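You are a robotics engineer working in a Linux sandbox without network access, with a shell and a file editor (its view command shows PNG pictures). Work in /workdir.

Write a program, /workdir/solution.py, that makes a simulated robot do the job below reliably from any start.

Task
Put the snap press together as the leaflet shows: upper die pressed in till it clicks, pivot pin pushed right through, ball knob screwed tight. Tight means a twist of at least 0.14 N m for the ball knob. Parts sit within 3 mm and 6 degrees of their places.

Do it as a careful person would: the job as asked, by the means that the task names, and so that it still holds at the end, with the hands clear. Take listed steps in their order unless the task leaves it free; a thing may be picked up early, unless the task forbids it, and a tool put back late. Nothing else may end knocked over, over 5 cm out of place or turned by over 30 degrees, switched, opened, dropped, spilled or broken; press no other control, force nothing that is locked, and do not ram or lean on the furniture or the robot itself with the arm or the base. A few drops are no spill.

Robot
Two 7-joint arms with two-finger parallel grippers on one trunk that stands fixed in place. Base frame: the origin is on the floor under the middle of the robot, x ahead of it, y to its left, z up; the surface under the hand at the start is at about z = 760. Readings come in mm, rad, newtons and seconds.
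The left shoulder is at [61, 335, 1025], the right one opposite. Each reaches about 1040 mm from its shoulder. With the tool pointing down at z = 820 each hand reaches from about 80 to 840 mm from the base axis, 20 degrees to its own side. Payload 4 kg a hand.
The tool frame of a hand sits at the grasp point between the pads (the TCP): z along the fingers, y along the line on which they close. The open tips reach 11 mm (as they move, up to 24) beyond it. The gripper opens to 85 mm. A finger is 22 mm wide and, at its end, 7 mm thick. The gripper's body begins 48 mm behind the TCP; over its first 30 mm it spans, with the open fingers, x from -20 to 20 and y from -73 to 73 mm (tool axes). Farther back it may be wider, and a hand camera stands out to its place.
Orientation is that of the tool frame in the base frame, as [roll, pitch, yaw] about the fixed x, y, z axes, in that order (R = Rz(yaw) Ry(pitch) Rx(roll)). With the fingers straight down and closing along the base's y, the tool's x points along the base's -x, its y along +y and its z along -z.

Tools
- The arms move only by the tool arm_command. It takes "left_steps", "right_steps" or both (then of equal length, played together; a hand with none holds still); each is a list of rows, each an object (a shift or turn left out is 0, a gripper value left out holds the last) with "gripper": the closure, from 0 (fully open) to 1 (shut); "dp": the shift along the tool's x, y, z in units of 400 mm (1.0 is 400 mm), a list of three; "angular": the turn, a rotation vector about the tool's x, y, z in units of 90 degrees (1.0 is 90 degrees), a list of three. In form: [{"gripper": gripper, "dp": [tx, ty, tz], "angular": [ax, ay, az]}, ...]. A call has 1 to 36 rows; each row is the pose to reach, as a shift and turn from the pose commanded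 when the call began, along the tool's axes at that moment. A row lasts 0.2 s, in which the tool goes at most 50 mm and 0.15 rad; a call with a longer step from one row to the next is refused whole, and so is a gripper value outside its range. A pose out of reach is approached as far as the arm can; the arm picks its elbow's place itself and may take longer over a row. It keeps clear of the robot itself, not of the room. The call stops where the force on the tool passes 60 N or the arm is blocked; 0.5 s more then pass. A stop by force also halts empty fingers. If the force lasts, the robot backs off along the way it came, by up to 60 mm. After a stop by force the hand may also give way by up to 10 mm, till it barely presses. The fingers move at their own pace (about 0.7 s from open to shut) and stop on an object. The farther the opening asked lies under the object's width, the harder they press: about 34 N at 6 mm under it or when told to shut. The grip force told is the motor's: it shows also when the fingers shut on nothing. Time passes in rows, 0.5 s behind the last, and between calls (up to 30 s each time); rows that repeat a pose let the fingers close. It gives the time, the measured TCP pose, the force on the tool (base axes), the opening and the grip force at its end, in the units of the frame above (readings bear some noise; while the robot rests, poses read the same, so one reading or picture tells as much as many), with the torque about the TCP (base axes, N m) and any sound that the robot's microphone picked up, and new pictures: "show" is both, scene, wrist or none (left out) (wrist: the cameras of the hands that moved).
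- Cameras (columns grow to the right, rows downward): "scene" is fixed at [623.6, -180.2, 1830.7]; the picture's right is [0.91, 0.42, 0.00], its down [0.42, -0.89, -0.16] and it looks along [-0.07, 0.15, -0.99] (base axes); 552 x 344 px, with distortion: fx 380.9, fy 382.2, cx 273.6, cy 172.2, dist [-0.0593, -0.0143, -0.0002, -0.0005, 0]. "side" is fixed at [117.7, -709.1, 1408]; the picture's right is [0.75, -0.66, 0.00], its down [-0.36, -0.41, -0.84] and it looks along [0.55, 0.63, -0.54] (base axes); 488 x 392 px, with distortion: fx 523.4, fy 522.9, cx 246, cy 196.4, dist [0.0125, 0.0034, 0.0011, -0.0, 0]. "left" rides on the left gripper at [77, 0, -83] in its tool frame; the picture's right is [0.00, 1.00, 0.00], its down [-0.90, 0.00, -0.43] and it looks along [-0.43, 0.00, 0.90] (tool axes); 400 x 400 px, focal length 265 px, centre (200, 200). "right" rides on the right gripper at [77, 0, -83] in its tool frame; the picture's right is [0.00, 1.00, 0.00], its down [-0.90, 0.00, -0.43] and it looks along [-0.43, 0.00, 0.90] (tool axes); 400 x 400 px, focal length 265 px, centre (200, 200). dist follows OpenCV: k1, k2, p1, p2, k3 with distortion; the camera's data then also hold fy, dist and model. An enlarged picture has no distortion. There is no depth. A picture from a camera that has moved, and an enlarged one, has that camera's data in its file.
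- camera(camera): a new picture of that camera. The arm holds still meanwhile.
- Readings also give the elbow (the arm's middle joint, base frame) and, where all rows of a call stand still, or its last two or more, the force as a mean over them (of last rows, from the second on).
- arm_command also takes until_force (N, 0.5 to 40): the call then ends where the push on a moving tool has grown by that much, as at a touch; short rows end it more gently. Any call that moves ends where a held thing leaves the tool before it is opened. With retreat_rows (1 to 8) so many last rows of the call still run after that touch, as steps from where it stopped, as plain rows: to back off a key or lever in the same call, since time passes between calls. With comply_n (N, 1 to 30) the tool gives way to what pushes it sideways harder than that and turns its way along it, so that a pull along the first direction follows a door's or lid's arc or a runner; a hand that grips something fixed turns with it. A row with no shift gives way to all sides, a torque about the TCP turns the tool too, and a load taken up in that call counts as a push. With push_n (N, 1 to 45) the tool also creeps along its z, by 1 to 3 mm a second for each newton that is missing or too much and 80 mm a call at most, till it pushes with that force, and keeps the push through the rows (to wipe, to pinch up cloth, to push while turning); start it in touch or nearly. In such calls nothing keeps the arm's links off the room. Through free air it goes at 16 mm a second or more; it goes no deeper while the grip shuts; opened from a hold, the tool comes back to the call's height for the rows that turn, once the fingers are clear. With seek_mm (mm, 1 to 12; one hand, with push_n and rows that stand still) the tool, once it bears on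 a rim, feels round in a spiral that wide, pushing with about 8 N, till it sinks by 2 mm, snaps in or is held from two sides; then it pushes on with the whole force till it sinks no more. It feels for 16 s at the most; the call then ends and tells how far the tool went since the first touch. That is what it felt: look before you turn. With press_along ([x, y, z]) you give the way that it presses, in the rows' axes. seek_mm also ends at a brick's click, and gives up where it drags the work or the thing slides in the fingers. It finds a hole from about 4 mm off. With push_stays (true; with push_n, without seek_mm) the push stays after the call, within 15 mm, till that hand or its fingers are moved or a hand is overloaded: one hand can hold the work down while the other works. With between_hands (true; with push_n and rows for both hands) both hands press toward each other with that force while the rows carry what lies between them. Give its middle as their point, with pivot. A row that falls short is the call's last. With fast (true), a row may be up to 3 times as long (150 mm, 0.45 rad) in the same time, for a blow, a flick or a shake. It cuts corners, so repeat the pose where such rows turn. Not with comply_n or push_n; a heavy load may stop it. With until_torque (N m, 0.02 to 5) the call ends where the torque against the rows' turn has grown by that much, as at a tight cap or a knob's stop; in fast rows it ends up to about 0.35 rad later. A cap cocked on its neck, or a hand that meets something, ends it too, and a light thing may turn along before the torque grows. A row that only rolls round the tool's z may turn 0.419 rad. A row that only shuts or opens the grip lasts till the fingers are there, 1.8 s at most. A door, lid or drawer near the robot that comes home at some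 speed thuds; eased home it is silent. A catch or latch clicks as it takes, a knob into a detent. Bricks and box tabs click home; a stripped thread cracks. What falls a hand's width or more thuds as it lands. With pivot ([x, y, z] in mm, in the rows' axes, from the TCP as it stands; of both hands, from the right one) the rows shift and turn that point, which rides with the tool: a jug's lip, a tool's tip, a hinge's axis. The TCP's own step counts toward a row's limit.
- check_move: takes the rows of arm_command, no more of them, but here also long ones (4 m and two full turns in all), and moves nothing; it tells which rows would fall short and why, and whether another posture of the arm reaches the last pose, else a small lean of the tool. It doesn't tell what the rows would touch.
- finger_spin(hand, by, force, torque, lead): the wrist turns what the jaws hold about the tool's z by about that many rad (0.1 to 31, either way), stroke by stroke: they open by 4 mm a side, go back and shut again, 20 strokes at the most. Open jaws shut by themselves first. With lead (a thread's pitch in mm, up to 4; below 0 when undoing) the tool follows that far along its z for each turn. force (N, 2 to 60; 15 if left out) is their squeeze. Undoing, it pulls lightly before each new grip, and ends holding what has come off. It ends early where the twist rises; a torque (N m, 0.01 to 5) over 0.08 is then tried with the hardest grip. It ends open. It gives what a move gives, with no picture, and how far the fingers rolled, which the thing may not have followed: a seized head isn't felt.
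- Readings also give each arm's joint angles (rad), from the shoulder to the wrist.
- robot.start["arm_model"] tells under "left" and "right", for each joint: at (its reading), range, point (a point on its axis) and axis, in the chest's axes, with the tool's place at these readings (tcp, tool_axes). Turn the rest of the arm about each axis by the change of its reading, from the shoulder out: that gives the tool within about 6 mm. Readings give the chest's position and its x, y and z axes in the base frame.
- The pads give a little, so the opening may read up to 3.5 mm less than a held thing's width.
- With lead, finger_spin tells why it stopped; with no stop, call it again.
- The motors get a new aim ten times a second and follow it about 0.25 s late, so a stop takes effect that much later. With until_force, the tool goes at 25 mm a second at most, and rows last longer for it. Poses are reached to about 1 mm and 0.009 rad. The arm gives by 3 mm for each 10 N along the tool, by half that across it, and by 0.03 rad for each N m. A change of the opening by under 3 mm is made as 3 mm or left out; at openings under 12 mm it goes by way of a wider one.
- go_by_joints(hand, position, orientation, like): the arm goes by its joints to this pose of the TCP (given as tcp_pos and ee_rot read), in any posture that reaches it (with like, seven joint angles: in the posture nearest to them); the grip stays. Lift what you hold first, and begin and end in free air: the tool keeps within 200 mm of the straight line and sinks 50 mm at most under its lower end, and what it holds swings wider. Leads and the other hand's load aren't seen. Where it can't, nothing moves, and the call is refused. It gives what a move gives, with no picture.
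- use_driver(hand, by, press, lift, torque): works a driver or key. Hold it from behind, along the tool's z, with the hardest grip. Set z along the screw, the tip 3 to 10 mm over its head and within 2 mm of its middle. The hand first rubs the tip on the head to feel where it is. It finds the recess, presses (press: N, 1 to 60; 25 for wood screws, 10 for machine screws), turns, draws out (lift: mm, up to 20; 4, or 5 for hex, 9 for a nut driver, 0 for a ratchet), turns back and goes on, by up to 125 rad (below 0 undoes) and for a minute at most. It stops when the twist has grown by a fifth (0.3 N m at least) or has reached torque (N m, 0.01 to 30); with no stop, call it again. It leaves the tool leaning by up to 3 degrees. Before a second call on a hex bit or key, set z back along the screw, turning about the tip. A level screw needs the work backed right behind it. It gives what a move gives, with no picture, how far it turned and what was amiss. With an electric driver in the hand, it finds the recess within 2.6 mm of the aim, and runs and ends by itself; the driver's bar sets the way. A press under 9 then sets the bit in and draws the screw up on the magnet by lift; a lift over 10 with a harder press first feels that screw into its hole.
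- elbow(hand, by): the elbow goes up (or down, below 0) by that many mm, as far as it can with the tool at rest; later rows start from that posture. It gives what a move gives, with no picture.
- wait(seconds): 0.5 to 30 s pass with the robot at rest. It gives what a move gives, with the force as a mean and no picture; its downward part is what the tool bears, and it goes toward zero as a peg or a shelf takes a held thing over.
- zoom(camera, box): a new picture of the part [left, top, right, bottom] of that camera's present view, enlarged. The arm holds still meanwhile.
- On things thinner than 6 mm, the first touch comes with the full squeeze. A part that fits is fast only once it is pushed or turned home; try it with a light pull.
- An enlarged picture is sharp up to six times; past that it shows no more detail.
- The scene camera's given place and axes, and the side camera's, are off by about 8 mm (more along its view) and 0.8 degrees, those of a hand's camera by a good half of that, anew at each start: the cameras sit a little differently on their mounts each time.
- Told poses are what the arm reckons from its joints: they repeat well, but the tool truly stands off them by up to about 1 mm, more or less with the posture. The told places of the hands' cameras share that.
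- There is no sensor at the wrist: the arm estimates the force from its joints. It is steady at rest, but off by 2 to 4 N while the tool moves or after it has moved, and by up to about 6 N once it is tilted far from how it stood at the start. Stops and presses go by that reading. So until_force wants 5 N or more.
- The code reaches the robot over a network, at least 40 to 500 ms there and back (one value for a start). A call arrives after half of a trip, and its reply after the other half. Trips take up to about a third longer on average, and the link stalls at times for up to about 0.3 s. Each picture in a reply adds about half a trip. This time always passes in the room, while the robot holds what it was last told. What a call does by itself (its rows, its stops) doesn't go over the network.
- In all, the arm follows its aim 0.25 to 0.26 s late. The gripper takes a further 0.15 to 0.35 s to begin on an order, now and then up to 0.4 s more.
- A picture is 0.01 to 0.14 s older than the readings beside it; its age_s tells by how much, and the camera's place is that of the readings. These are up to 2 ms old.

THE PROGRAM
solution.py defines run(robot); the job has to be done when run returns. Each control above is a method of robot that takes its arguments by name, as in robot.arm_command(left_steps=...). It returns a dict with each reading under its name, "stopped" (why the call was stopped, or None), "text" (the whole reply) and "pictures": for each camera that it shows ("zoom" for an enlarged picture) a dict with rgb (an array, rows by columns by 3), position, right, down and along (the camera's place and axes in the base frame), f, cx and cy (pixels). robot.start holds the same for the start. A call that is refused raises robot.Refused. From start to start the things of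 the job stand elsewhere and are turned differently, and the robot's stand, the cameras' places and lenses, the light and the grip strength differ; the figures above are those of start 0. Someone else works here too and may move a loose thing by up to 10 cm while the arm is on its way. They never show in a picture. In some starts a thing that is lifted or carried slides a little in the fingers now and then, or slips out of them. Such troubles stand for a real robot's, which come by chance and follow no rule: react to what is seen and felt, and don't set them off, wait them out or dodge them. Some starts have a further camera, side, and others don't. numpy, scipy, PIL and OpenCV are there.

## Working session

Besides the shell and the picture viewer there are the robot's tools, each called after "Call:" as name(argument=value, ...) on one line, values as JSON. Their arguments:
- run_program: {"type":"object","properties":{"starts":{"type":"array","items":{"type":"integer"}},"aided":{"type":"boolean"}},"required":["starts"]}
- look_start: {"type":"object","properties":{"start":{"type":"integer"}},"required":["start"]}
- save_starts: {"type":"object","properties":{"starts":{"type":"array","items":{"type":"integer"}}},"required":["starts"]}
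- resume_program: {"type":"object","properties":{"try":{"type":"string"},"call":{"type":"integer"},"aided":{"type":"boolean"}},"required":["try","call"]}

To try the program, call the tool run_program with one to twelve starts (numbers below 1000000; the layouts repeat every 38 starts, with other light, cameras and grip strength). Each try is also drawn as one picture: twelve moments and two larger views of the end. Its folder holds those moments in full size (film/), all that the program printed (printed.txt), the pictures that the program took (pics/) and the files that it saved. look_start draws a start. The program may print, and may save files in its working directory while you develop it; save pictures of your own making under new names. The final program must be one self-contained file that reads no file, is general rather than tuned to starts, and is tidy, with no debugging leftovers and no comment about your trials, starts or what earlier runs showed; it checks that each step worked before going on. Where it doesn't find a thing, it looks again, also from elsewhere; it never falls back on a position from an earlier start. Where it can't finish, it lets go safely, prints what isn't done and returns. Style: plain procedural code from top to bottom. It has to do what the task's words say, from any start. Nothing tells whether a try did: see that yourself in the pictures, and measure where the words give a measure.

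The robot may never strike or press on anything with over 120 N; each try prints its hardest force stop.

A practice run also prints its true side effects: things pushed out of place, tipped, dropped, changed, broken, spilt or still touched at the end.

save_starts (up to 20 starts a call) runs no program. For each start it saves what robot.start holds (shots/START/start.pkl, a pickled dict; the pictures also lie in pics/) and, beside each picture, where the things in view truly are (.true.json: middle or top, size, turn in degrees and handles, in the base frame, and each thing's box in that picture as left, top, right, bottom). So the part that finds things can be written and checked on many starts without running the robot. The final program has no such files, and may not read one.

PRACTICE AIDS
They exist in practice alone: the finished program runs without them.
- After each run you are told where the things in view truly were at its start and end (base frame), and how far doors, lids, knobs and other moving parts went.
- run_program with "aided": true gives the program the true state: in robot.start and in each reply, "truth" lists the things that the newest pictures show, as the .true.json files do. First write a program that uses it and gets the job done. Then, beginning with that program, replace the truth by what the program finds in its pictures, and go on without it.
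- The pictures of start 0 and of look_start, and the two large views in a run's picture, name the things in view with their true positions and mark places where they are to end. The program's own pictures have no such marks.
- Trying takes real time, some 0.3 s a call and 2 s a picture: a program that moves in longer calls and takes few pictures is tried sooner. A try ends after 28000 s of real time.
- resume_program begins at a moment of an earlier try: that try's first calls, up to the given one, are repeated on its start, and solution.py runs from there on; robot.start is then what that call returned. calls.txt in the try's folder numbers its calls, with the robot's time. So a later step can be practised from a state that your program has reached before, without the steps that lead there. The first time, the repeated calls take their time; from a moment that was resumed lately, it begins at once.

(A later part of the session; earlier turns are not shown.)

```bash
cd /workdir && cat dev/p1_shapes.py dev/p2_arm.py
```

```text
"""Put the snap press together as its leaflet shows.

Poses are 4 x 4 matrices, lengths are in mm. Every thing is a few convex solids; the same
solids serve to find it in the pictures and to keep the arms clear of it.
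"""
import itertools

import cv2
import numpy as np
from scipy.sparse.csgraph import dijkstra
from scipy.spatial import ConvexHull
from scipy.spatial.distance import cdist
from scipy.spatial.transform import Rotation

TABLE = 760.0
HANDS = ("left", "right")
OTHER = {"left": "right", "right": "left"}
SIDE = {"left": 1, "right": -1}

link = {}      # the robot and its newest readings
arms = {}      # hand -> its kinematic model
eyes = {}      # camera -> correction of its told pose
things = {}    # name -> pose of each thing that stands on the table
fitted = {}    # name -> pose, in the frame's axes, of each part that is in the press
held = {}      # hand -> (name, pose in the tool's axes)
chance = np.random.default_rng(0)


# ---------------------------------------------------------------- poses

inv = np.linalg.inv
norm = np.linalg.norm


def shift(x=0.0, y=0.0, z=0.0):
    pose = np.eye(4)
    pose[:3, 3] = x, y, z
    return pose


def spin(vector):
    pose = np.eye(4)
    pose[:3, :3] = Rotation.from_rotvec(vector).as_matrix()
    return pose


def turn(axis, degrees):
    return spin(np.eye(3)["xyz".index(axis)] * np.radians(degrees))


def unit(vector):
    return vector / norm(vector, axis=-1, keepdims=True)


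def placed(pose, points):
    """The points, carried by a pose or by each of a stack of poses."""
    return np.asarray(points, float) @ pose[..., :3, :3].swapaxes(-1, -2) + pose[..., None, :3, 3]


def rotation_of(pose):
    return Rotation.from_matrix(pose[..., :3, :3]).as_rotvec()


def heading(pose):
    return np.degrees(np.arctan2(pose[1, 0], pose[0, 0]))


def degrees_between(a, b):
    return np.degrees(np.arccos(np.clip(np.sum(a * b, -1), -1, 1)))


def raised(pose, height):
    return shift(z=height) @ pose


# ---------------------------------------------------------------- shapes

DIAGONALS = unit(np.array([d for d in itertools.product((-1.0, 0, 1), repeat=3) if any(d)]))
UP = (0, 0, 1)


def circle(radius, z, count=36):
    angle = np.arange(count) * 2 * np.pi / count
    return np.c_[radius * np.cos(angle), radius * np.sin(angle), np.full(count, float(z))]


def lathe(*profile, count=36):
    return np.vstack([circle(radius, z, count) for radius, z in profile])


def grid(xs, ys, zs):
    return np.array(list(itertools.product(*map(np.atleast_1d, (xs, ys, zs)))), float)


def oblong(x0, x1, y0, y1, z):
    return np.array([(x0, y0, z), (x1, y0, z), (x1, y1, z), (x0, y1, z)], float)


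def slab(core, radius, z0, z1, fillet):
    """A polygon grown by radius and drawn out along z, with rounded rims."""
    profile = [(radius - fillet * (1 - np.cos(a)), z) for a in np.radians([0, 30, 60, 90])
               for z in (z0 + fillet * (1 - np.sin(a)), z1 - fillet * (1 - np.sin(a)))]
    core = np.c_[np.array(core, float)[:, :2], np.zeros(len(core))]
    return (core[:, None] + lathe(*profile, count=24)).reshape(-1, 3)


def on_edge(points):
    """A shape drawn in x and y, stood up into x and z."""
    return points[:, [0, 2, 1]]


def solid(points):
    hull = ConvexHull(points)
    points = points[hull.vertices]
    normals = unit(np.unique(np.r_[hull.equations[:, :3], DIAGONALS].round(2), axis=0))
    low, high = points.min(0), points.max(0)
    return {"points": points, "normals": normals, "reach": (points @ normals.T).max(0), "low": low, "high": high,
            "middle": np.r_[(low + high) / 2, 1], "radius": norm(points - (low + high) / 2, axis=1).max()}


def shape(solids, lines=()):
    """Convex solids, and closed lines (with the way that they face) that show on them."""
    return {"solids": [solid(points) for points in solids], "lines": lines}


# The frame's origin is on the table under the ram; x points to the column, -y to the pin's head.
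ANVIL, GUIDE_TOP, FORK_FLOOR, FORK_TOP, CHEEK = 39.5, 151.8, 197.0, 223.0, 16.0
PIVOT = np.array([85.3, 0, 208.2])
STUD = -185.0
COLUMN_CORES = ([(19, 116.8), (75, 109), (75, 155.9), (19, 148.8)],
                [(59.3, 160), (65.6, 194), (108.3, 194), (111.6, 123), (69, 94), (55, 113)],
                [(68.5, 110), (71.5, 19), (123.7, 19), (111, 127)], [(56, 19), (75, 43), (90, 19)])
CHEEK_CORE = oblong(68.7, 107.4, 200.6, 219.4, 0)
LEVER_SIDE = np.array([(19, 11, 0), (19, -11, 0), (-105, -11, 0), (-178, 0, 0), (-178, 11, 0)], float)
BALL = [(18 * np.cos(a), 19 + 18 * np.sin(a)) for a in np.radians(np.linspace(-30, 88, 11))]

SHAPES = {
    "frame": shape(
        [slab(oblong(-52.5, 112.8, -27.6, 27.6, 0), 22.3, 1.6, 19.2, 3.4),
         lathe((21.8, 19.2), (17.9, ANVIL)),
         slab(oblong(-12.6, 12.6, -12.6, 12.6, 0), 8.3, 112.2, GUIDE_TOP, 1.5),
         lathe((20.75, GUIDE_TOP), (20.75, 155), (20.25, 155.5)),
         *[on_edge(slab(core, 3, -15.8, 15.8, 3)) for core in COLUMN_CORES],
         on_edge(slab(CHEEK_CORE, 3.6, 7, CHEEK, 0.5)),
         on_edge(slab(CHEEK_CORE, 3.6, -CHEEK, -7, 0.5))],
        [(circle(4.7, ANVIL), UP), (circle(17.6, ANVIL), UP), (circle(17.9, 155.5), UP),
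         (oblong(-8.4, 8.4, -8.4, 8.4, GUIDE_TOP), UP),
         (on_edge(circle(4.4, CHEEK)) + PIVOT, (0, 1, 0)), (on_edge(circle(4.4, -CHEEK)) + PIVOT, (0, -1, 0))]),
    "lower die": shape([lathe((11.5, 12), (12, 12.5), (12, 30.4), (11.4, 31)), lathe((4, 0), (4.5, 0.5), (4.5, 12))]),
    "spring": shape([lathe((14.2, 0), (15.5, 1.3), (15.5, 30.7), (14.2, 32))]),
    "ram": shape([lathe((15, 80), (16.5, 81.5), (16.5, 91.5), (15, 93)), grid((-8, 8), (-8, 8), (0, 80))],
                 [(circle(15.2, 93), UP)]),
    "upper die": shape([lathe((10.3, 0), (11, 0.7), (11, 15.3), (10.3, 16)), lathe((3.8, 16), (3.8, 23), (2.8, 25))]),
    "lever": shape(
        [on_edge(np.r_[LEVER_SIDE + (0, 0, 6), LEVER_SIDE - (0, 0, 6)]),
         lathe((7.5, -1), (9, 0.5), (9, 10), (8, 11)) + (STUD, 0, 0),
         lathe((4, 11), (4, 22), (3.2, 23)) + (STUD, 0, 0)],
        [(oblong(-178, 18, -5.7, 5.7, 11), UP),
         (on_edge(circle(4.5, 6)), (0, 1, 0)), (on_edge(circle(4.5, -6)), (0, -1, 0))]),
    "pin": shape([lathe((8.3, 0), (9, 0.7), (9, 11.3), (8.3, 12)), lathe((2.3, -38), (3.8, -35.3), (3.8, 0))]),
    "knob": shape([lathe((10.5, 0), *BALL)]),
    "rack": shape([slab(oblong(-64, 64, -22, 22, 0), 6, 0, 26, 0.5)], [(oblong(-69.5, 69.5, -27.5, 27.5, 26), UP)]),
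    "cradle": shape([grid((-20, 20), (-20, 20), (0, 19))]),
    "leaflet": shape([np.r_[grid((-210, 210), -96, (0, 4)), grid((-210, 210), (54, 58), 265)], grid((-210, 210), (-90, 96), (0, 4))]),
}

SEATS = {
    "lower die": shift(z=25),
    "spring": shift(z=GUIDE_TOP),
    "ram": shift(z=FORK_FLOOR - 93),
    "upper die": shift(z=FORK_FLOOR - 93 - 16),
    "lever": shift(*PIVOT),
    "pin": shift(*PIVOT) @ shift(y=-CHEEK) @ turn("x", 90),
    "knob": shift(*PIVOT) @ shift(STUD, 0, 11),
}


def scene(without=()):
    """All that stands on the table, as name -> pose."""
    poses = dict(things)
    poses.update({name: things["frame"] @ pose for name, pose in fitted.items()})
    return {name: pose for name, pose in poses.items() if name not in without}


# ---------------------------------------------------------------- the robot's body

CAMERA = shift(77, 0, -83) @ turn("y", -25.45) @ turn("z", 90)
DOWN = turn("y", 180)
SWIVELS = np.radians([-40, -20, 0, 15, 30, 45, 60, 80])


def tip(width):
    """How far the fingertips reach beyond the TCP at this opening."""
    return np.sqrt(57 ** 2 - (width / 2 - 5.5) ** 2) - 33


def hand_balls(width):
    """The gripper as balls (x, y, z, radius) in the tool's axes."""
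    y, z = width / 2, tip(width)
    knuckle, elbow = np.array([0, y + 23, z - 50]), np.array([0, 56 + width / 11, -66 - width / 4])
    finger = [(grid((-7.5, -2.5, 2.5, 7.5), y + 3.5, z - np.arange(3.5, 36, 5)), 3.5),
              (grid(0, y + 6.7, z - np.arange(11, 40, 6)), 7),
              (grid((-7, 7), y + np.array([7, 15, 23]), z - 46), 7.5),
              (np.linspace(knuckle, elbow, 4)[1:], 14)]
    finger += [(np.linspace((x, y + 7, z - 62), (x, 14, -76), 3), 8) for x in (-11.5, 11.5)]
    body = [(grid(0, (-22, 0, 22), (-69, -88)), 22), (circle(27, -112, 8), 14),
            (grid(0, 0, np.arange(-130, -260, -30)), 42), (grid(-42, (-5, 5), (-95, -112)), 17),
            (grid(82, (-4, 4), -99), 23), (grid(55, 0, -115), 12), (grid(60, (-30, 0, 30), -150), 25)]
    parts = finger + [(points * (1, -1, 1), radius) for points, radius in finger] + body
    return np.vstack([np.c_[points, np.full(len(points), radius)] for points, radius in parts])


def part_balls(name, pose):
    """A part as small balls along the edges of its solids' boxes."""
    balls = []
    for piece in SHAPES[name]["solids"]:
        low, high = piece["low"], piece["high"]
        radius = min(high - low) / 2
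        axes = [np.linspace(a + radius, b - radius, 1 + int((b - a - 1.5 * radius) // radius)) for a, b in zip(low, high)]
        centres = placed(pose, grid(*axes))
        balls.append(np.c_[centres, np.full(len(centres), radius * 1.2)])
    return np.vstack(balls)


def load_arm(model, chest):
    arm = {"at": np.array(model["at"]), "range": np.array(model["range"]), "axis": unit(np.array(model["axis"])),
           "point": np.array(model["point"]) + chest, "tool": shift(*(np.array(model["tcp"]) + chest))}
    arm["tool"][:3, :3] = Rotation.from_matrix(np.array(model["tool_axes"]).T).as_matrix()
    tool, points, axes = (value[0] for value in forward(arm, np.zeros(7)))
    arm.update(shoulder=points[1], lengths=np.diff(np.r_[points[[1, 3, 5], 2], tool[2, 3]]),
               signs=axes.sum(1).round(), upright=tool[:3, :3])
    return arm


def forward(arm, angles):
    """Tool poses, and points and axes of the joints, for a stack of postures."""
    angles = np.atleast_2d(angles)
    pose = np.tile(np.eye(4), (len(angles), 1, 1))
    points, axes = [], []
    for point, axis, change in zip(arm["point"], arm["axis"], (angles - arm["at"]).T):
        points.append(pose[:, :3, :3] @ point + pose[:, :3, 3])
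        axes.append(pose[:, :3, :3] @ axis)
        pose[:, :3, :3] = pose[:, :3, :3] @ Rotation.from_rotvec(change[:, None] * axis).as_matrix()
        pose[:, :3, 3] = points[-1] - pose[:, :3, :3] @ point
    return pose @ arm["tool"], np.stack(points, 1), np.stack(axes, 1)


def exact_posture(hand, pose, angles):
    """The posture next to the given one that puts the tool at the pose."""
    arm = arms[hand]
    for _ in range(12):
        tool, points, axes = (value[0] for value in forward(arm, angles))
        error = np.r_[(pose[:3, 3] - tool[:3, 3]) / 300, rotation_of(pose @ inv(tool))]
        rates = np.c_[np.cross(axes, tool[:3, 3] - points) / 300, axes]
        step = rates @ np.linalg.solve(rates.T @ rates + 1e-3 * np.eye(6), error)
        angles = np.clip(angles + step / max(1, 2 * abs(step).max()), *(arm["range"] + (0.04, -0.04)).T)
    return angles


def ball_joint(rotation):
    """Both ways to make a rotation from turns about z, y and z."""
    first = np.arctan2(rotation[..., 1, 2], rotation[..., 0, 2])
    second = np.arccos(np.clip(rotation[..., 2, 2], -1, 1))
    third = np.arctan2(rotation[..., 2, 1], -rotation[..., 2, 0])
    other = [first - np.copysign(np.pi, first), -second, third - np.copysign(np.pi, third)]
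    return np.stack([first, second, third], -1), np.stack(other, -1)


def all_postures(hand, poses):
    """For each pose: angles [..., swivel, branch, 7], elbows, wrist, and whether it is in reach."""
    arm = arms[hand]
    upper, fore, last = arm["lengths"]
    wrist = (poses[..., :3, 3] - last * poses[..., :3, 2])[..., None, :]
    span = norm(wrist - arm["shoulder"], axis=-1, keepdims=True)
    along = (wrist - arm["shoulder"]) / span
    sideways = unit(np.cross(UP, along))
    out = np.cos(SWIVELS)[:, None] * np.cross(along, sideways) + SIDE[hand] * np.sin(SWIVELS)[:, None] * sideways
    cosine = np.clip((upper ** 2 + span ** 2 - fore ** 2) / (2 * upper * span), -0.9999, 0.9999)
    u = cosine * along + np.sqrt(1 - cosine ** 2) * out
    elbow = arm["shoulder"] + upper * u
    v = unit(wrist - elbow)
    hinge = np.cross(out, along)
    shoulders = ball_joint(np.stack([np.cross(hinge, u), hinge, u], -1))
    wrists = ball_joint(np.stack([np.cross(hinge, v), hinge, v], -2) @ (poses[..., None, :3, :3] @ arm["upright"].T))
    bend = np.radians(degrees_between(u, v))[..., None]
    angles = np.stack([np.concatenate([s, bend, w], -1) for s in shoulders for w in wrists], -2)
    return angles * arm["signs"], elbow, wrist, span[..., 0, 0] < upper + fore - 6


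def arm_balls(hand, elbow, wrist):
    """Upper arm and forearm as balls, with some room to spare."""
    shoulder = arms[hand]["shoulder"]
    centres = [shoulder + (elbow - shoulder) * t for t in (0.4, 0.55, 0.7, 0.85)]
    centres += [elbow + (wrist - elbow) * t for t in (0, 0.2, 0.4, 0.6, 0.8, 1)]
    return np.stack(centres, -2), np.array([62.0] * 5 + [56.0] * 5)


def tool_balls(hand):
    """The gripper as it is now, with what it holds."""
    balls = hand_balls(opening(hand))
    return np.r_[balls, part_balls(*held[hand])] if hand in held else balls


def body_balls(hand, angles, balls):
    tools, points, _ = forward(arms[hand], angles)
    centres, radii = arm_balls(hand, points[:, 3], points[:, 5])
    return np.concatenate([centres, placed(tools, balls[:, :3])], 1), np.r_[radii, balls[:, 3]]


def room_gap(centres, radii, obstacles, far=40.0):
    """The least gap between each set of balls and the table or the obstacles."""
    points = centres.reshape(-1, 3)
    radii = np.broadcast_to(radii, centres.shape[:-1]).ravel()
    gaps = np.minimum(points[:, 2] - TABLE - radii, far)
    for name, pose in obstacles.items():
        solids = SHAPES[name]["solids"]
        corners = placed(pose, np.vstack([grid(*zip(piece["low"], piece["high"])) for piece in solids]))
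        near = np.flatnonzero(points[:, 2] - radii - far < corners[:, 2].max())
        near = near[np.maximum(corners.min(0) - points[near], points[near] - corners.max(0)).max(1) < radii[near] + far]
        local = placed(inv(pose), points[near])
        for piece in solids:
            close = np.maximum(piece["low"] - local, local - piece["high"]).max(1) - radii[near] < gaps[near]
            index = near[close]
            depth = (local[close] @ piece["normals"].T - piece["reach"]).max(1)
            gaps[index] = np.minimum(gaps[index], depth - radii[index])
    return gaps.reshape(centres.shape[:-1]).min(-1)


def ball_gap(centres, radii, others, far=40.0):
    """The least gap between each set of balls and some other balls (x, y, z, radius)."""
    points = centres.reshape(-1, 3)
    radii = np.broadcast_to(radii, centres.shape[:-1]).ravel()
    gaps = np.full(len(points), far)
    for group in (others[others[:, 3] < 12], others[others[:, 3] >= 12]):
        if len(group):
            low, high = (group[:, :3] - group[:, 3:]).min(0), (group[:, :3] + group[:, 3:]).max(0)
            near = np.flatnonzero(np.maximum(low - points, points - high).max(1) < radii + far)
            gaps[near] = np.minimum(gaps[near], (cdist(points[near], group[:, :3]) - group[:, 3]).min(1) - radii[near])
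    return gaps.reshape(centres.shape[:-1]).min(-1)


def robot_balls(hand, other_angles=None):
    """What this hand's arm must keep clear of: the trunk's post, both arms' feet and the other arm."""
    feet = [np.c_[grid(*arms[side]["shoulder"][:2], np.arange(780, 1050, 60)), np.full(5, 58)] for side in HANDS]
    post = np.c_[grid(0, 0, np.arange(780, 1700, 50)), np.full(19, 55)]
    other = OTHER[hand]
    centres, radii = body_balls(other, posture(other) if other_angles is None else other_angles, tool_balls(other))
    return np.vstack(feet + [post, np.c_[centres[0], radii]])


def best_postures(hand, paths, obstacles, others):
    """For each path of tool poses, its easiest first posture and that one's strain (inf if there is none)."""
    angles, elbow, wrist, in_reach = all_postures(hand, paths)
    low, high = arms[hand]["range"].T
    margin = np.minimum(angles - low, high - angles).min(-1)
    centres, radii = arm_balls(hand, elbow, wrist)
    gap = np.minimum(room_gap(centres, radii, obstacles), ball_gap(centres, radii, others))[..., None]
    strain = (np.maximum(0, 0.5 - margin) * 4 + np.maximum(0, 0.6 - abs(angles[..., 5])) * 4
              + np.maximum(0, 0.75 - angles[..., 3]) * 4 + np.maximum(0, 30 - gap) / 30
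              + 0.3 * abs(SWIVELS - 0.3)[:, None] + 0.3 * (angles[..., 1] < 0))
    strain[(margin < 0.12) | (gap < 0) | ~in_reach[..., None, None]] = np.inf
    jumps = abs(np.diff(angles, axis=1)).max(-1).max(1, initial=0)
    strain = np.where(jumps < 1.2, strain.max(1) + 0.5 * jumps, np.inf).reshape(len(paths), -1)
    first = angles[:, 0].reshape(len(paths), -1, 7)
    pick = (strain + 0.06 * abs(first - posture(hand)).sum(-1)).argmin(1)
    rows = np.arange(len(paths))
    return first[rows, pick], strain[rows, pick]


# ---------------------------------------------------------------- readings and moves

def call(control, **arguments):
    reply = getattr(link["robot"], control)(**arguments)
    link.update({key: value for key, value in reply.items() if key.startswith(HANDS)})
    return reply


def tool(hand):
    pose = shift(*link[hand + "_tcp_pos"])
    pose[:3, :3] = Rotation.from_euler("xyz", link[hand + "_ee_rot"]).as_matrix()
    return pose


def posture(hand):
    return np.array(link[hand + "_joint angles"])


def opening(hand):
    return link[hand + "_opening"]


def force(hand):
    return np.array(link[hand + "_ft_force"])


def rows_to(hand, goal, step):
    """Rows for a straight move, of at most step mm each."""
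    change = inv(tool(hand)) @ goal
    way, angle = change[:3, 3], rotation_of(change)
    count = int(np.clip(np.ceil(max(norm(way) / step, norm(angle) / 0.09)), 1, 36))
    return [{"dp": list(way * t / 400), "angular": list(angle * t * 2 / np.pi)} for t in np.arange(1, count + 1) / count]


def glide(hand, goal, step=20.0, **options):
    """Move the tool straight to the goal."""
    return call("arm_command", **{hand + "_steps": rows_to(hand, goal, step)}, **options)


def settle(hand, goal, step=20.0, within=0.35):
    """Move straight to the goal through free air, and correct till the tool is there."""
    for _ in range(5):
        if glide(hand, goal, step)["stopped"]:
            return False
        if norm(tool(hand)[:3, 3] - goal[:3, 3]) < within and norm(rotation_of(inv(goal) @ tool(hand))) < 0.006:
            return True
    return norm(tool(hand)[:3, 3] - goal[:3, 3]) < within + 1.5


def set_jaws(hand, width):
    call("arm_command", **{hand + "_steps": [{"gripper": float(np.clip(1 - width / 85, 0, 1))}] * 2})
    return opening(hand)


def find_way(hand, start, goal, obstacles):
    """Postures from start to goal between which the arm can swing freely, or None."""
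    balls, others = tool_balls(hand), robot_balls(hand)

    def gaps(angles):
        centres, radii = body_balls(hand, angles, balls)
        return np.minimum(room_gap(centres, radii, obstacles), ball_gap(centres, radii, others))

    ends = np.array([start, goal])
    end_gaps = gaps(ends)

    def free(angles):
        away = abs(angles[:, None] - ends).max(-1)
        return gaps(angles) >= np.minimum(24, (end_gaps - 2 + 40 * away).min(1))

    nodes = [start, goal]
    for angles, pose in zip(ends, forward(arms[hand], ends)[0]):
        nodes += [exact_posture(hand, raised(pose, up) @ shift(z=-back), angles)
                  for up, back in ((70, 0), (0, 70), (160, 30), (280, 0))]
    nodes += list(start + chance.random((70, 1)) * (goal - start) + chance.normal(0, 0.45, (70, 7)))
    nodes = np.clip(nodes, *(arms[hand]["range"] + (0.1, -0.1)).T)
    nodes = np.r_[ends, nodes[2:][free(nodes[2:])]]
    weights = (1.5, 1.5, 1, 1, 0.6, 0.6, 0.3)
    lengths = cdist(nodes * weights, nodes * weights) + 0.1
    cleared = set()
    for _ in range(250):
        before = dijkstra(lengths, indices=1, return_predecessors=True)[1]
        if before[0] < 0:
            break
        way = [0]
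        while way[-1] != 1:
            way.append(before[way[-1]])
        for a, b in zip(way, way[1:]):
            if (a, b) not in cleared:
                if not free(np.linspace(nodes[a], nodes[b], 3 + int(norm((nodes[a] - nodes[b]) * weights) / 0.04))).all():
                    lengths[a, b] = lengths[b, a] = 0
                    break
                cleared.add((a, b))
        else:
            return nodes[way]
    return None


def short_swings(hand, start, goal):
    """Ends of swings so short that the tool's way in each is nearly straight."""
    middle = (start + goal) / 2
    a, b, c = forward(arms[hand], [start, middle, goal])[0][:, :3, 3]
    if norm(b - (a + c) / 2) < 18 and abs(goal - start).max() < 1.6:
        return [goal]
    return short_swings(hand, start, middle) + short_swings(hand, middle, goal)


def travel(hand, pose, angles):
    """Bring the tool to a pose in free air, in the given posture, round all that is in the way."""
    goal = exact_posture(hand, pose, angles)
    for _ in range(4):
        way = find_way(hand, posture(hand), goal, scene())
        if way is None:
            continue
        stops = [stop for a, b in zip(way, way[1:]) for stop in short_swings(hand, a, b)]
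        poses = list(forward(arms[hand], stops)[0][:-1]) + [pose]
        try:
            for stop, there in zip(stops, poses):
                reply = call("go_by_joints", hand=hand, position=list(there[:3, 3]), like=list(stop),
                             orientation=list(Rotation.from_matrix(there[:3, :3]).as_euler("xyz")))
                if reply["stopped"]:
                    break
            else:
                return True
        except link["robot"].Refused:
            continue
    return False


def rate_paths(hand, paths, widths, obstacles, load=None, least=1.5, others=None):
    """Cost (inf if it can't be done) and first posture for each straight path of tool poses."""
    paths = np.array(paths)
    others = robot_balls(hand) if others is None else others
    cost, angles = np.full(len(paths), np.inf), np.zeros((len(paths), 7))
    balls = np.vstack([hand_balls(width) for width in widths] + ([] if load is None else [load]))
    good = np.flatnonzero(all_postures(hand, paths)[3].all(1))
    gap = np.full(len(paths), np.inf)
    for k in reversed(range(paths.shape[1])):
        centres = placed(paths[good, k], balls[:, :3])
        gap[good] = np.minimum(gap[good], room_gap(centres, balls[:, 3], obstacles, least + 6))
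        gap[good] = np.minimum(gap[good], ball_gap(centres, balls[:, 3], others, least + 6))
        good = good[gap[good] > least]
    if len(good):
        angles[good], strain = best_postures(hand, paths[good], obstacles, others)
        cost[good] = strain + np.maximum(0, 6 - gap[good]) / 3
    return cost, angles


def go_to_best(hand, poses, extra=0.0):
    """Travel to the easiest of these poses; gives its number, or None."""
    load = part_balls(*held[hand]) if hand in held else None
    cost, angles = rate_paths(hand, np.array(poses)[:, None], [opening(hand)], scene(), load, least=12)
    cost = cost + extra + 0.1 * abs(angles - posture(hand)).sum(1)
    for best in np.argsort(cost)[:3]:
        if np.isfinite(cost[best]) and travel(hand, poses[best], angles[best]):
            return best
    return None


def wake(robot):
    link.update(robot.start, robot=robot)
    for hand in HANDS:
        arms[hand] = load_arm(robot.start["arm_model"][hand], np.array(robot.start["chest position"]))
    eyes.update({camera: np.eye(4) for camera in robot.start["pictures"]})
```

```bash
cd /workdir && cat dev/p3a_take.py dev/p3b_see.py
```

```text
# ---------------------------------------------------------------- taking pictures

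WORK_AREA = grid(np.arange(300, 851, 50), np.arange(-400, 401, 50), TABLE)


def told_pose(picture):
    pose = shift(*picture["position"])
    pose[:3, :3] = Rotation.from_matrix(np.array([picture[key] for key in ("right", "down", "along")]).T).as_matrix()
    return pose


def whole_robot():
    centres, radii = zip(*(body_balls(hand, posture(hand), hand_balls(opening(hand))) for hand in HANDS))
    return np.c_[np.concatenate(centres, 1)[0], np.concatenate(radii)]


def enlarged(camera, box):
    picture = call("zoom", camera=camera, box=[float(edge) for edge in box])["pictures"]["zoom"]
    return {"camera": camera, "told": told_pose(picture), "f": picture["f"], "rgb": picture["rgb"],
            "centre": np.array([picture["cx"], picture["cy"]]), "robot": whole_robot(), "nudge": np.eye(4)}


def eye_of(view):
    return view["told"] @ eyes[view["camera"]] @ view["nudge"]


def pixels(view, points):
    local = placed(inv(eye_of(view)), points)
    return view["centre"] - 0.5 + view["f"] * local[..., :2] / np.maximum(local[..., 2:], 1)


def shoot(hand, points, margin):
    """A picture by the hand's camera that just takes in these points."""
    local = placed(inv(tool(hand) @ CAMERA @ eyes[hand]), points)
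    spots = 200 + 265 * local[:, :2] / np.maximum(local[:, 2:], 1)
    half = np.clip(np.ptp(spots, axis=0).max() / 2 + 265 * margin / max(local[:, 2].mean(), 1), 34, 200)
    middle = np.clip((spots.min(0) + spots.max(0)) / 2, half, 400 - half)
    return enlarged(hand, np.r_[middle - half, middle + half])


def ball_shade(eye, points, balls):
    """How far the line from the eye to each point stays off each ball."""
    rays, centres = points - eye, balls[:, :3] - eye
    lengths = norm(rays, axis=-1, keepdims=True)
    along = rays / lengths @ centres.T
    nearest = np.clip(along, 0, lengths)
    return np.sqrt(np.maximum((centres ** 2).sum(1) - 2 * nearest * along + nearest ** 2, 0)) - balls[:, 3]


def solid_shade(eye, points, piece, skip):
    """Whether a solid hides each point from the eye, not counting the last skip mm."""
    rays = unit(eye - points)
    room, closing = piece["reach"] - 0.15 - points @ piece["normals"].T, rays @ piece["normals"].T
    crossing = room / np.where(abs(closing) < 1e-9, 1e-9, closing)
    enter = np.where(closing <= -1e-9, crossing, skip).max(1)
    leave = np.where(closing > -1e-9, crossing, norm(eye - points, axis=1, keepdims=True)).min(1)
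    return leave > enter


def hidden(eye, points, poses, skip, own=None):
    """Whether any solid but their own hides each of the points from the eye."""
    pieces = [(pose, piece) for name, pose in poses.items() for piece in SHAPES[name]["solids"] if piece is not own]
    balls = np.array([np.r_[(pose @ piece["middle"])[:3], piece["radius"]] for pose, piece in pieces]).reshape(-1, 4)
    shaded = np.zeros(len(points), bool)
    for (pose, piece), near in zip(pieces, (ball_shade(eye, points, balls) < 0).T):
        near = near & ~shaded
        if near.any():
            shaded[near] = solid_shade(placed(inv(pose), [eye])[0], placed(inv(pose), points[near]), piece, skip)
    return shaded


def park(hand):
    """Take the hand out of the other's way and out of the scene camera's view."""
    eye = told_pose(link["pictures"]["scene"])[:3, 3]
    spots = [shift(x, SIDE[hand] * y, z) @ turn("z", angle) @ DOWN
             for x, y, z in ((340, 480, 1100), (220, 600, 1050), (330, 650, 1020)) for angle in range(0, 360, 60)]
    angles = rate_paths(hand, np.array(spots)[:, None], [opening(hand)], scene())[1]
    centres, radii = body_balls(hand, angles, tool_balls(hand))
    shade = [np.mean(ball_shade(eye, WORK_AREA, np.c_[balls, radii]).min(1) < 10) for balls in centres]
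    if min(norm(spot[:3, 3] - tool(hand)[:3, 3]) for spot in spots) > 20:
        go_to_best(hand, spots, 30 * np.array(shade))


def overview(zoom=3):
    """The scene camera's picture of the work area, put together from enlarged ones."""
    whole = call("camera", camera="scene")["pictures"]["scene"]
    height, width = whole["rgb"].shape[:2]
    size = (width * zoom, height * zoom)
    view = {"camera": "scene", "told": told_pose(whole), "f": whole["f"] * zoom, "robot": whole_robot(),
            "centre": np.array([whole["cx"], whole["cy"]]) * zoom, "nudge": np.eye(4)}

    def lens(f, centre):
        return np.array([[f, 0, centre[0] - 0.5], [0, f, centre[1] - 0.5], [0, 0, 1]])

    wide = lens(whole["f"], (whole["cx"], whole["cy"]))
    wide[1, 1] = whole.get("fy", whole["f"])
    maps = cv2.initUndistortRectifyMap(wide, np.array(whole.get("dist", np.zeros(5))), None,
                                       lens(view["f"], view["centre"]), size, cv2.CV_32FC1)
    rgb = cv2.remap(whole["rgb"], *maps, cv2.INTER_CUBIC).astype(np.float32)
    tiles = np.floor(pixels(view, WORK_AREA) / (width, height)).astype(int)
    for column, row in itertools.product(range(zoom), repeat=2):
        if (tiles == (column, row)).all(1).sum() > 2:
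            part = enlarged("scene", np.array([column * width, row * height, (column + 1) * width, (row + 1) * height]) / zoom)
            warp = lens(view["f"], view["centre"]) @ (inv(view["told"]) @ part["told"])[:3, :3] @ inv(lens(part["f"], part["centre"]))
            sharp = cv2.warpPerspective(part["rgb"], warp, size, borderMode=cv2.BORDER_REPLICATE).astype(np.float32)
            inside = cv2.warpPerspective(np.ones((height, width), np.uint8), warp, size, flags=cv2.INTER_NEAREST) > 0
            rgb[inside] = sharp[inside] * np.median((rgb[inside] + 1) / (sharp[inside] + 1), axis=0)
    view["rgb"] = rgb.clip(0, 255).astype(np.uint8)
    return view


def go_and_look(hand, points, distances, slopes=(35, 50, 65, 80), unlike=(), prefer=None):
    """Bring the hand's camera where it sees these points, from another side than the views in unlike."""
    points = np.asarray(points, float)
    middle = points.mean(0)
    cameras = np.array([shift(*middle) @ turn("z", side) @ turn("y", 90 + slope) @ turn("z", roll - 90) @ shift(z=-distance)
                        for side in range(0, 360, 20) for slope in slopes for distance in distances
                        for roll in (0, 90, 180, 270)])
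    poses = cameras @ inv(CAMERA)
    poses = poses[all_postures(hand, poses)[3]]
    other = OTHER[hand]
    centres, radii = body_balls(other, posture(other), hand_balls(opening(other)))
    spots, index = np.unique((poses @ CAMERA)[:, :3, 3].round(1), axis=0, return_inverse=True)
    extra = np.zeros(len(spots))
    for k, eye in enumerate(spots):
        extra[k] = 6 * np.mean(hidden(eye, points, scene(), 25) | (ball_shade(eye, points, np.c_[centres[0], radii]).min(1) < 0))
        for view in unlike:
            apart = degrees_between(unit(middle - eye), unit(middle - eye_of(view)[:3, 3]))
            extra[k] += 4 * max(0, 1 - min(apart, 180 - apart) / 55)
        if prefer is not None:
            extra[k] += prefer(unit(middle - eye))
    return len(poses) > 0 and go_to_best(hand, poses, extra[index.ravel()]) is not None


def corners(name, pose):
    return placed(pose, np.vstack([grid(*zip(piece["low"], piece["high"])) for piece in SHAPES[name]["solids"]]))


# ---------------------------------------------------------------- finding things by colour

def laid(name, tilt, lift=0.0):
    """The thing tilted so, with its middle over the origin and its lowest point at lift."""
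    points = placed(tilt, np.vstack([piece["points"] for piece in SHAPES[name]["solids"]]))
    low, high = points.min(0), points.max(0)
    return shift(*-(low + high)[:2] / 2, TABLE + lift - low[2]) @ tilt


LEVEL, FLAT = np.eye(4), turn("y", 90)
# For each thing: its colour, and the ways it can rest as (tilt, height, headings to try, how unusual that is).
LOOKS = {
    "leaflet": ("print", [(LEVEL, 0, 60, 0)]),
    "frame": ("green", [(LEVEL, 1.6, 48, 0)]),
    "knob": ("red", [(LEVEL, 26, 1, 0), (LEVEL, 0, 1, 0.05)]),
    "lower die": ("brass", [(LEVEL, 6, 1, 0), (DOWN, 0, 1, 0.1), (FLAT, 0, 12, 0.1)]),
    "lever": ("steel", [(LEVEL, 6, 90, 0), (turn("x", 90), 0, 90, 0), (turn("x", -90), 0, 90, 0)]),
    "ram": ("steel", [(LEVEL, 6, 1, 0), (DOWN, 0, 1, 0.2), (turn("y", 84), 0, 36, 0.1)]),
    "spring": ("dark", [(LEVEL, 0, 1, 0), (FLAT, 0, 12, 0.1)]),
    "pin": ("grey", [(FLAT, 8, 36, 0), (turn("y", 82), 0, 36, 0.05), (DOWN, 0, 1, 0.3)]),
    "upper die": ("grey", [(LEVEL, 0, 1, 0), (FLAT, 0, 12, 0.1)]),
}


def ramp(value, low, high):
    return np.clip((value - low) / (high - low), 0, 1)


def colours(view):
    """How far each pixel has each colour, judged against the table's wood."""
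    if "colours" not in view:
        logs = np.log(cv2.GaussianBlur(view["rgb"].astype(np.float32), (0, 0), 0.8) + 4)
        tones = np.dstack([logs[..., 0] - logs[..., 1], logs[..., 1] - logs[..., 2], logs[..., 1]])
        sample, wood = tones[::4, ::4].reshape(-1, 3), np.array([0.22, 0.22, 4.9])
        for _ in range(4):
            like = norm((sample - wood) / (0.12, 0.14, 0.8), axis=1) < 1
            wood = np.median(sample[like], axis=0) if like.mean() > 0.03 else wood
        a, b, light = cv2.split(tones - wood.astype(np.float32))
        green = np.minimum(ramp(b - a, 0.1, 0.25), ramp(-a, 0.06, 0.14))
        steel = np.minimum(ramp(-a - b, 0.18, 0.34), 1 - green)
        dark = ramp(-light, 0.35, 0.8) * ramp(-a - b, -0.25, 0) * (1 - green)
        near_green = ramp(cv2.blur(green, (len(green) // 6,) * 2), 0, 0.02)
        view["colours"] = {
            "green": green, "steel": steel * ramp(light, -0.9, -0.45), "dark": dark, "grey": np.maximum(steel, dark), "red": ramp(a, 0.35, 0.6),
            "brass": ramp(b - a, 0.3, 0.55) * ramp(light, -1.3, -0.8) * ramp(a, -0.3, -0.22),
            "print": np.maximum(steel, green) * near_green,
            "wood": ramp(light, -0.75, -0.45) * ramp(a + b, -0.34, -0.2) * ramp(-abs(a), -0.25, -0.15)}
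    return view["colours"]


def draw(size, outlines):
    mask = np.zeros(size, np.uint8)
    for spots in outlines:
        cv2.fillConvexPoly(mask, cv2.convexHull((spots.clip(-9999, 9999) * 16).astype(np.int32)), 1, shift=4)
    return mask


def grown(mask, by):
    return cv2.distanceTransform(1 - mask, cv2.DIST_L2, 3) <= by


def plan_view(view, picture, middle, reach, z, step):
    """A picture laid out on the level plane at z: rows run along y, columns along x."""
    count = 2 * int(reach / step) + 1
    offsets = (np.arange(count) - count // 2) * step
    spots = pixels(view, np.dstack(np.broadcast_arrays(middle[0] + offsets, middle[1] + offsets[:, None], z)))
    return cv2.remap(picture.astype(np.float32), spots.astype(np.float32), None, cv2.INTER_LINEAR, borderValue=0.4)


def stencil(name, pose, eye, z, step, size):
    """Where the thing would show its colour from the eye, and a band all round it, on the plane at z."""
    def shadow(points):
        return ((eye + (points - eye) * ((z - eye[2]) / (points[:, 2:] - eye[2])))[:, :2]) / step + size // 2

    solids = [placed(pose, piece["points"]) for piece in SHAPES[name]["solids"]]
    whole = draw((size, size), [shadow(points) for points in solids])
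    core = whole
    if LOOKS[name][0] == "steel":
        core = draw((size, size), [shadow(points[points[:, 2] > points[:, 2].mean() + 0.1]) for points in solids])
    return core / core.sum(), (band := grown(whole, 9 / step) & ~grown(whole, 2 / step)) / band.sum()


def table_top(view):
    """Where a wide view shows the table, but for large things of paper or cloth on it."""
    light = cv2.GaussianBlur(np.log(view["rgb"][..., 1] + np.float32(4)), (0, 0), 1.5)
    even = (np.hypot(*np.gradient(light)) < 0.025) & (colours(view)["wood"] > 0.5)
    labels = cv2.connectedComponents(cv2.erode(even.astype(np.uint8), np.ones((3, 3))))[1]
    largest = 1 + np.bincount(labels.ravel(), np.exp(4 * light.ravel()), 2)[1:].argmax()
    pixel = (eye_of(view)[2, 3] - TABLE) / view["f"]
    large = grown((~grown((colours(view)["grey"] < 0.5).astype(np.uint8), 28 / pixel)).astype(np.uint8), 45 / pixel)
    return grown(draw(light.shape, [np.argwhere(labels == largest)[:, ::-1].reshape(-1, 2)]), 12 / pixel) & ~large


def uncovered(view, others):
    """Where the view shows none of these things, given as (name, pose)."""
    return ~grown(draw(view["rgb"].shape[:2], [pixels(view, placed(pose, piece["points"])) for name, pose in others
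                                               for piece in SHAPES[name]["solids"] if name in LOOKS]), 4)


def candidates(name, view, middle, reach, free):
    """The likeliest (score, pose) for each way that the thing may rest within reach of middle."""
    colour, rests = LOOKS[name]
    own, against = colours(view)[colour] * free, colours(view)[colour] * np.where(free, 1, 0.4)
    eye = eye_of(view)[:3, 3] - (*middle[:2], 0)
    found = []
    for tilt, lift, headings, unusual in rests:
        rest = laid(name, tilt, lift)
        points = placed(rest, np.vstack([piece["points"] for piece in SHAPES[name]["solids"]]))
        z = np.quantile(points[:, 2], 1 if colour == "steel" else 0.5)
        radius = norm(points[:, :2], axis=1).max() + np.ptp(points[:, 2]) * norm(eye[:2]) / (eye[2] - points[:, 2].max()) + 12
        step = max(1, (reach + radius) / 300, np.ptp(points, axis=0).min() / 30)
        plans = [plan_view(view, picture, middle, reach + radius, z, step) for picture in (own, against)]
        best = []
        for angle in np.arange(headings) * 360 / headings:
            pose = turn("z", angle) @ rest
            core, band = stencil(name, pose, eye, z, step, 2 * int(radius / step) + 1)
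            scores = (cv2.matchTemplate(plans[0], core.astype(np.float32), cv2.TM_CCORR)
                      - cv2.matchTemplate(plans[1], band.astype(np.float32), cv2.TM_CCORR))
            _, score, _, spot = cv2.minMaxLoc(scores)
            best.append((score - unusual, shift(*(middle[:2] + (np.array(spot) - len(scores) // 2) * step)) @ pose))
        first = int(np.argmax([score for score, _ in best]))
        opposite = [best[(first + headings // 2 + k) % headings] for k in (-1, 0, 1)]
        found += [best[first], max(opposite, key=lambda entry: entry[0])][:headings]
    return sorted(found, key=lambda entry: -entry[0])


# ---------------------------------------------------------------- fitting shapes to edges

def twist(change):
    pose = spin(np.radians(change[3:]))
    pose[:3, 3] = change[:3]
    return pose


def middle_of(name, pose):
    points = corners(name, np.eye(4))
    return placed(pose, [(points.min(0) + points.max(0)) / 2])[0]


def outline(name, poses, view, spacing=5):
    """Points on those edges of the thing that this view should show, and the edges' directions there."""
    pose, eye = poses[name], eye_of(view)[:3, 3]
    loops = []
    for piece in SHAPES[name]["solids"]:
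        points = placed(pose, piece["points"])
        loops.append((points[cv2.convexHull(pixels(view, points).astype(np.float32), returnPoints=False)[:, 0]], piece))
    for line, facing in SHAPES[name]["lines"]:
        points = placed(pose, line)
        if unit(eye - points[0]) @ pose[:3, :3] @ facing > 0.15:
            loops.append((points, None))
    points, ways = [], []
    for loop, own in loops:
        sides = np.roll(loop, -1, 0) - loop
        lengths = norm(pixels(view, loop + sides) - pixels(view, loop), axis=1).clip(1e-6, 2000)
        at = np.interp(np.arange(spacing / 2, lengths.sum(), spacing), np.r_[0, lengths.cumsum()], np.arange(len(loop) + 1))
        side = at.astype(int)
        spots = loop[side] + (at % 1)[:, None] * sides[side]
        seen = (abs(pixels(view, spots) / view["rgb"].shape[1::-1] - 0.5) < 0.485).all(1)
        for piece in SHAPES[name]["solids"]:
            if own is not None and piece is not own:
                seen[seen] = (placed(inv(pose), spots[seen]) @ piece["normals"].T - piece["reach"]).max(1) > 0.3
        seen[seen] = ~hidden(eye, spots[seen], poses, 1.5, own)
        points.append(spots[seen])
        ways.append(unit(sides[side][seen]))
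    points, ways = np.vstack(points), np.vstack(ways)
    balls = view["robot"][norm(view["robot"][:, :3] - eye, axis=1) > view["robot"][:, 3] + 12]
    seen = ball_shade(eye, points, balls).min(1) > 1
    return points[seen], ways[seen]


def across(view, points, ways):
    """The edges' places in the picture, their normals there, and the size of a pixel at them."""
    spots = pixels(view, points)
    normals = unit((pixels(view, points + 0.1 * ways) - spots)[:, ::-1] * (1, -1))
    return spots, normals, placed(inv(eye_of(view)), points)[:, 2] / view["f"]


def edge_maps(view):
    """The picture's tones, its grain, and for eight directions the distance to the next such edge."""
    if "edges" not in view:
        tones = cv2.GaussianBlur(np.sqrt(view["rgb"].astype(np.float32) * 255), (0, 0), 0.8)
        dx, dy = (cv2.Sobel(tones, cv2.CV_32F, *order) for order in ((1, 0), (0, 1)))
        angle = np.arctan2(2 * (dx * dy).sum(2), (dx * dx - dy * dy).sum(2)) / 2
        size = np.sqrt((dx * dx + dy * dy).sum(2))
        grain = max(float(np.median(size)), 4.0)
        edges = cv2.Canny(*((size * f(angle)).astype(np.int16) for f in (np.cos, np.sin)), 2.2 * grain, 3.5 * grain, L2gradient=True)
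        gaps = [cv2.distanceTransform(((edges == 0) | (np.cos(2 * angle - k * np.pi / 4) < 0.68)).astype(np.uint8), cv2.DIST_L2, 3)
                for k in range(8)]
        view["edges"] = tones, grain / 8, np.array(gaps)
    return view["edges"]


def edge_gaps(view, spots, normals):
    gaps = edge_maps(view)[2]
    kinds = np.round(np.arctan2(normals[:, 1], normals[:, 0]) * 8 / np.pi).astype(int) % 8
    spots = np.clip(spots + 0.5, 0, np.array(gaps.shape[:0:-1]) - 1).astype(int)
    return gaps[kinds, spots[..., 1], spots[..., 0]]


def nearest_edges(view, spots, normals, reach):
    """How far along its normal the edge next to each spot lies, and how clear that edge is."""
    tones, grain, _ = edge_maps(view)
    steps = np.arange(-reach - 1, reach + 1.01, 0.5)
    rays = spots[:, None] + steps[:, None] * normals[:, None]
    profile = sum(cv2.remap(tones, (rays + side * normals[:, None, ::-1] * (1, -1)).astype(np.float32), None,
                            cv2.INTER_CUBIC, borderMode=cv2.BORDER_REPLICATE) for side in (-1.5, 0, 1.5)) / 3
    slope = norm(profile[:, 2:] - profile[:, :-2], axis=2)
    before, at, after = slope[:, :-2], slope[:, 1:-1], slope[:, 2:]
    peaks = at * (at >= before) * (at >= after)
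    best = np.arange(len(spots)), (peaks * np.exp(-(steps[2:-2] / reach) ** 2)).argmax(1)
    fine = (before - after)[best] / (2 * (before - 2 * at + after)[best] - 1e-9)
    return steps[2:-2][best[1]] + 0.5 * fine.clip(-1, 1), ramp(peaks[best], 1.2 * grain, 4 * grain)


def support(name, poses, view):
    """The share of the thing's outline that the view bears out, and the length of that outline in mm."""
    points, ways = outline(name, poses, view)
    if len(points) < 8:
        return 0.0, 0.0
    spots, normals, sizes = across(view, points, ways)
    return float(np.mean(edge_gaps(view, spots, normals) < 1 + 0.4 / sizes)), 5 * sizes.sum()


def snap(name, poses, views, axes, spread):
    """The pose, within about the spread along and about the axes, whose outline best meets the edges."""
    seen = []
    for view in views:
        points, ways = outline(name, poses, view, 8)
        if len(points):
            spots, normals, sizes = across(view, points, ways)
            rates = [pixels(view, placed(axes @ twist(change) @ inv(axes), points)) - spots for change in np.eye(6)]
            seen.append((view, spots, normals, sizes, np.reshape(rates, (6, -1))))
    if not seen:
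        return poses[name]
    tries = np.r_[np.zeros((1, 6)), chance.normal(0, 1, (1500, 6))]
    for blur, scatter in ((2.0, 0.45), (1.4, 0.25), (1.0, 0.12), (0.7, 0.06), (0.5, 0)):
        meets = [np.exp(-0.5 * (edge_gaps(view, spots + (tries * spread @ rates).reshape(len(tries), -1, 2), normals)
                                / np.maximum(blur / sizes, 1)) ** 2) for view, spots, normals, sizes, rates in seen]
        best = tries[np.argsort(0.004 * (tries ** 2).sum(1) - np.hstack(meets).mean(1))[:30]]
        tries = np.r_[best, np.repeat(best, 20, 0) + chance.normal(0, scatter, (600, 6))]
    return axes @ twist(best[0] * spread) @ inv(axes) @ poses[name]


def fit(views, poses, free, reaches=(2.5, 1.5, 0.8, 0.6), calibrate=False):
    """Refine the poses of the free things (name -> axes, spread, expected pose), and the views' cameras."""
    poses = dict(poses)
    cameras = sorted({view["camera"] for view in views}) if calibrate else []
    spreads = np.concatenate([spread for _, spread, _ in free.values()] + [NUDGE] * len(views)
                             + [MOUNTING * (2 if camera == "scene" else 1) for camera in cameras])

    def amount(pose):
        return np.r_[pose[:3, 3], np.degrees(rotation_of(pose))]

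    def rates(axes, points, normals):
        local = normals @ axes[:3, :3]
        return np.c_[local, np.radians(np.cross(placed(inv(axes), points), local))]

    for reach in reaches:
        rows, errors, weights = [np.zeros((0, len(spreads)))], [[]], [[]]
        for (k, (name, (axes, _, _))), (v, view) in itertools.product(enumerate(free.items()), enumerate(views)):
            points, ways = outline(name, poses, view)
            if len(points) > 3:
                spots, normals, sizes = across(view, points, ways)
                offsets, clear = nearest_edges(view, spots, normals, max(2, round(reach / np.median(sizes))))
                eye = eye_of(view)
                normals = np.c_[normals, -(normals * (spots + 0.5 - view["centre"])).sum(1) / view["f"]] @ eye[:3, :3].T
                row = np.zeros((len(points), len(spreads) // 6, 6))
                row[:, k] = rates(axes, points, normals)
                row[:, len(free) + v] = -rates(eye, points, normals)
                if calibrate:
                    row[:, len(free) + len(views) + cameras.index(view["camera"])] = row[:, len(free) + v]
                rows.append(row.reshape(len(points), -1))
                errors.append(offsets * sizes)
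                weights.append(clear / (0.3 + sizes) ** 2)
        rows, errors, weights = np.vstack(rows), np.concatenate(errors), np.concatenate(weights)
        present = np.concatenate([amount(inv(axes) @ poses[name] @ inv(expected) @ axes) for name, (axes, _, expected) in free.items()]
                                 + [amount(view["nudge"]) for view in views] + [amount(eyes[camera]) for camera in cameras])
        change = np.zeros(len(spreads))
        for _ in range(8):
            weighted = rows.T * (weights / (1 + ((errors - rows @ change) / (0.3 * reach)) ** 2))
            change = np.linalg.solve(weighted @ rows + np.diag(spreads ** -2.0), weighted @ errors - present / spreads ** 2)
        moves = iter([twist(part) for part in change.reshape(-1, 6)])
        for name, (axes, _, _) in free.items():
            poses[name] = axes @ next(moves) @ inv(axes) @ poses[name]
        for view in views:
            view["nudge"] = view["nudge"] @ next(moves)
        for camera in cameras:
            eyes[camera] = eyes[camera] @ next(moves)
    return poses


NUDGE = np.array([0.6, 0.6, 0.6, 0.1, 0.1, 0.1])
MOUNTING = np.array([5, 5, 7, 0.5, 0.5, 0.5])
STANDING = np.array([7, 7, 0.3, 0.1, 0.1, 4])
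LYING = np.array([4, 4, 5, 3, 3, 8])


def refined(name, pose, views, known, spread):
    """The thing's pose from a rough one."""
    axes = shift(*middle_of(name, pose))
    poses = {**known, name: pose}
    for part in (1, 0.4):
        poses[name] = snap(name, poses, views, axes, spread * part)
    return fit(views, poses, {name: (axes, spread, pose)})[name]


def recognise(name, views, middle, reach, known):
    """The thing's pose within reach of middle and how well the newest view bears it out, or None."""
    best, most = None, 0
    known = {other: pose for other, pose in known.items() if other != name}
    found = candidates(name, views[-1], middle, reach, uncovered(views[-1], known.items()))
    spread = STANDING if name in ("frame", "leaflet") else LYING
    for score, rough in found:
        if score > max(0.15, found[0][0] - 0.3):
            copies = [dict(view) for view in views]
            pose = refined(name, rough, copies, known, spread)
            shares, lengths = np.array([support(name, {**known, name: pose}, view) for view in copies]).T
            merit = ((shares - 0.4) * lengths).sum() * (score + 0.5)
            if link.get("debug"): print("     cand", name, round(score, 2), pose[:3, 3], pose[:3, 2], shares, lengths, round(merit, 1))
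            if merit > most:
                best, most = (pose, shares[-1]), merit
    return best


def find_holders(view):
    """Add the rack and the cradle, which are told by the parts that rest in them."""
    if "pin" in things and things["pin"][2, 3] > TABLE + 13:
        things["cradle"] = shift(*things["pin"][:2, 3], TABLE) @ turn("z", heading(things["pin"] @ FLAT)) @ shift(x=21)
    racks = [shift(*things[name][:2, 3], TABLE) @ turn("z", angle) @ shift(x=45)
             for name in ("ram", "knob") if name in things for angle in range(0, 360, 6)]
    if racks:
        def merit(rack):
            holes = placed(rack, grid((-45, 0, 45), 0, 0))[:, :2]
            parts = [things[name][:2, 3] for name in ("ram", "knob", "lower die") if name in things]
            return ramp(cdist(holes, parts).min(1), 15, 0).sum() + support("rack", {**things, "rack": rack}, view)[0]
        things["rack"] = refined("rack", max(racks, key=merit), [dict(view)], things, STANDING / 2)


def calibrate(views):
    """Correct the cameras' mountings, and the frame's pose, from views of the frame."""
    return fit(views, things, {"frame": (things["frame"], STANDING * (5, 5, 0.3, 0.3, 0.3, 1), things["frame"])},
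               (1.5, 1, 1, 0.8, 0.6), calibrate=True)["frame"]


def sight_frame(view):
    """Find the frame in a view whose camera may be far off, and nudge the camera so that it shows there."""
    found = recognise("frame", [view], middle_of("frame", things["frame"]), 45, {})
    if found is None or found[1] < 0.45:
        return False
    view["nudge"] = inv(eye_of(view)) @ things["frame"] @ inv(found[0]) @ eye_of(view)
    return True
```

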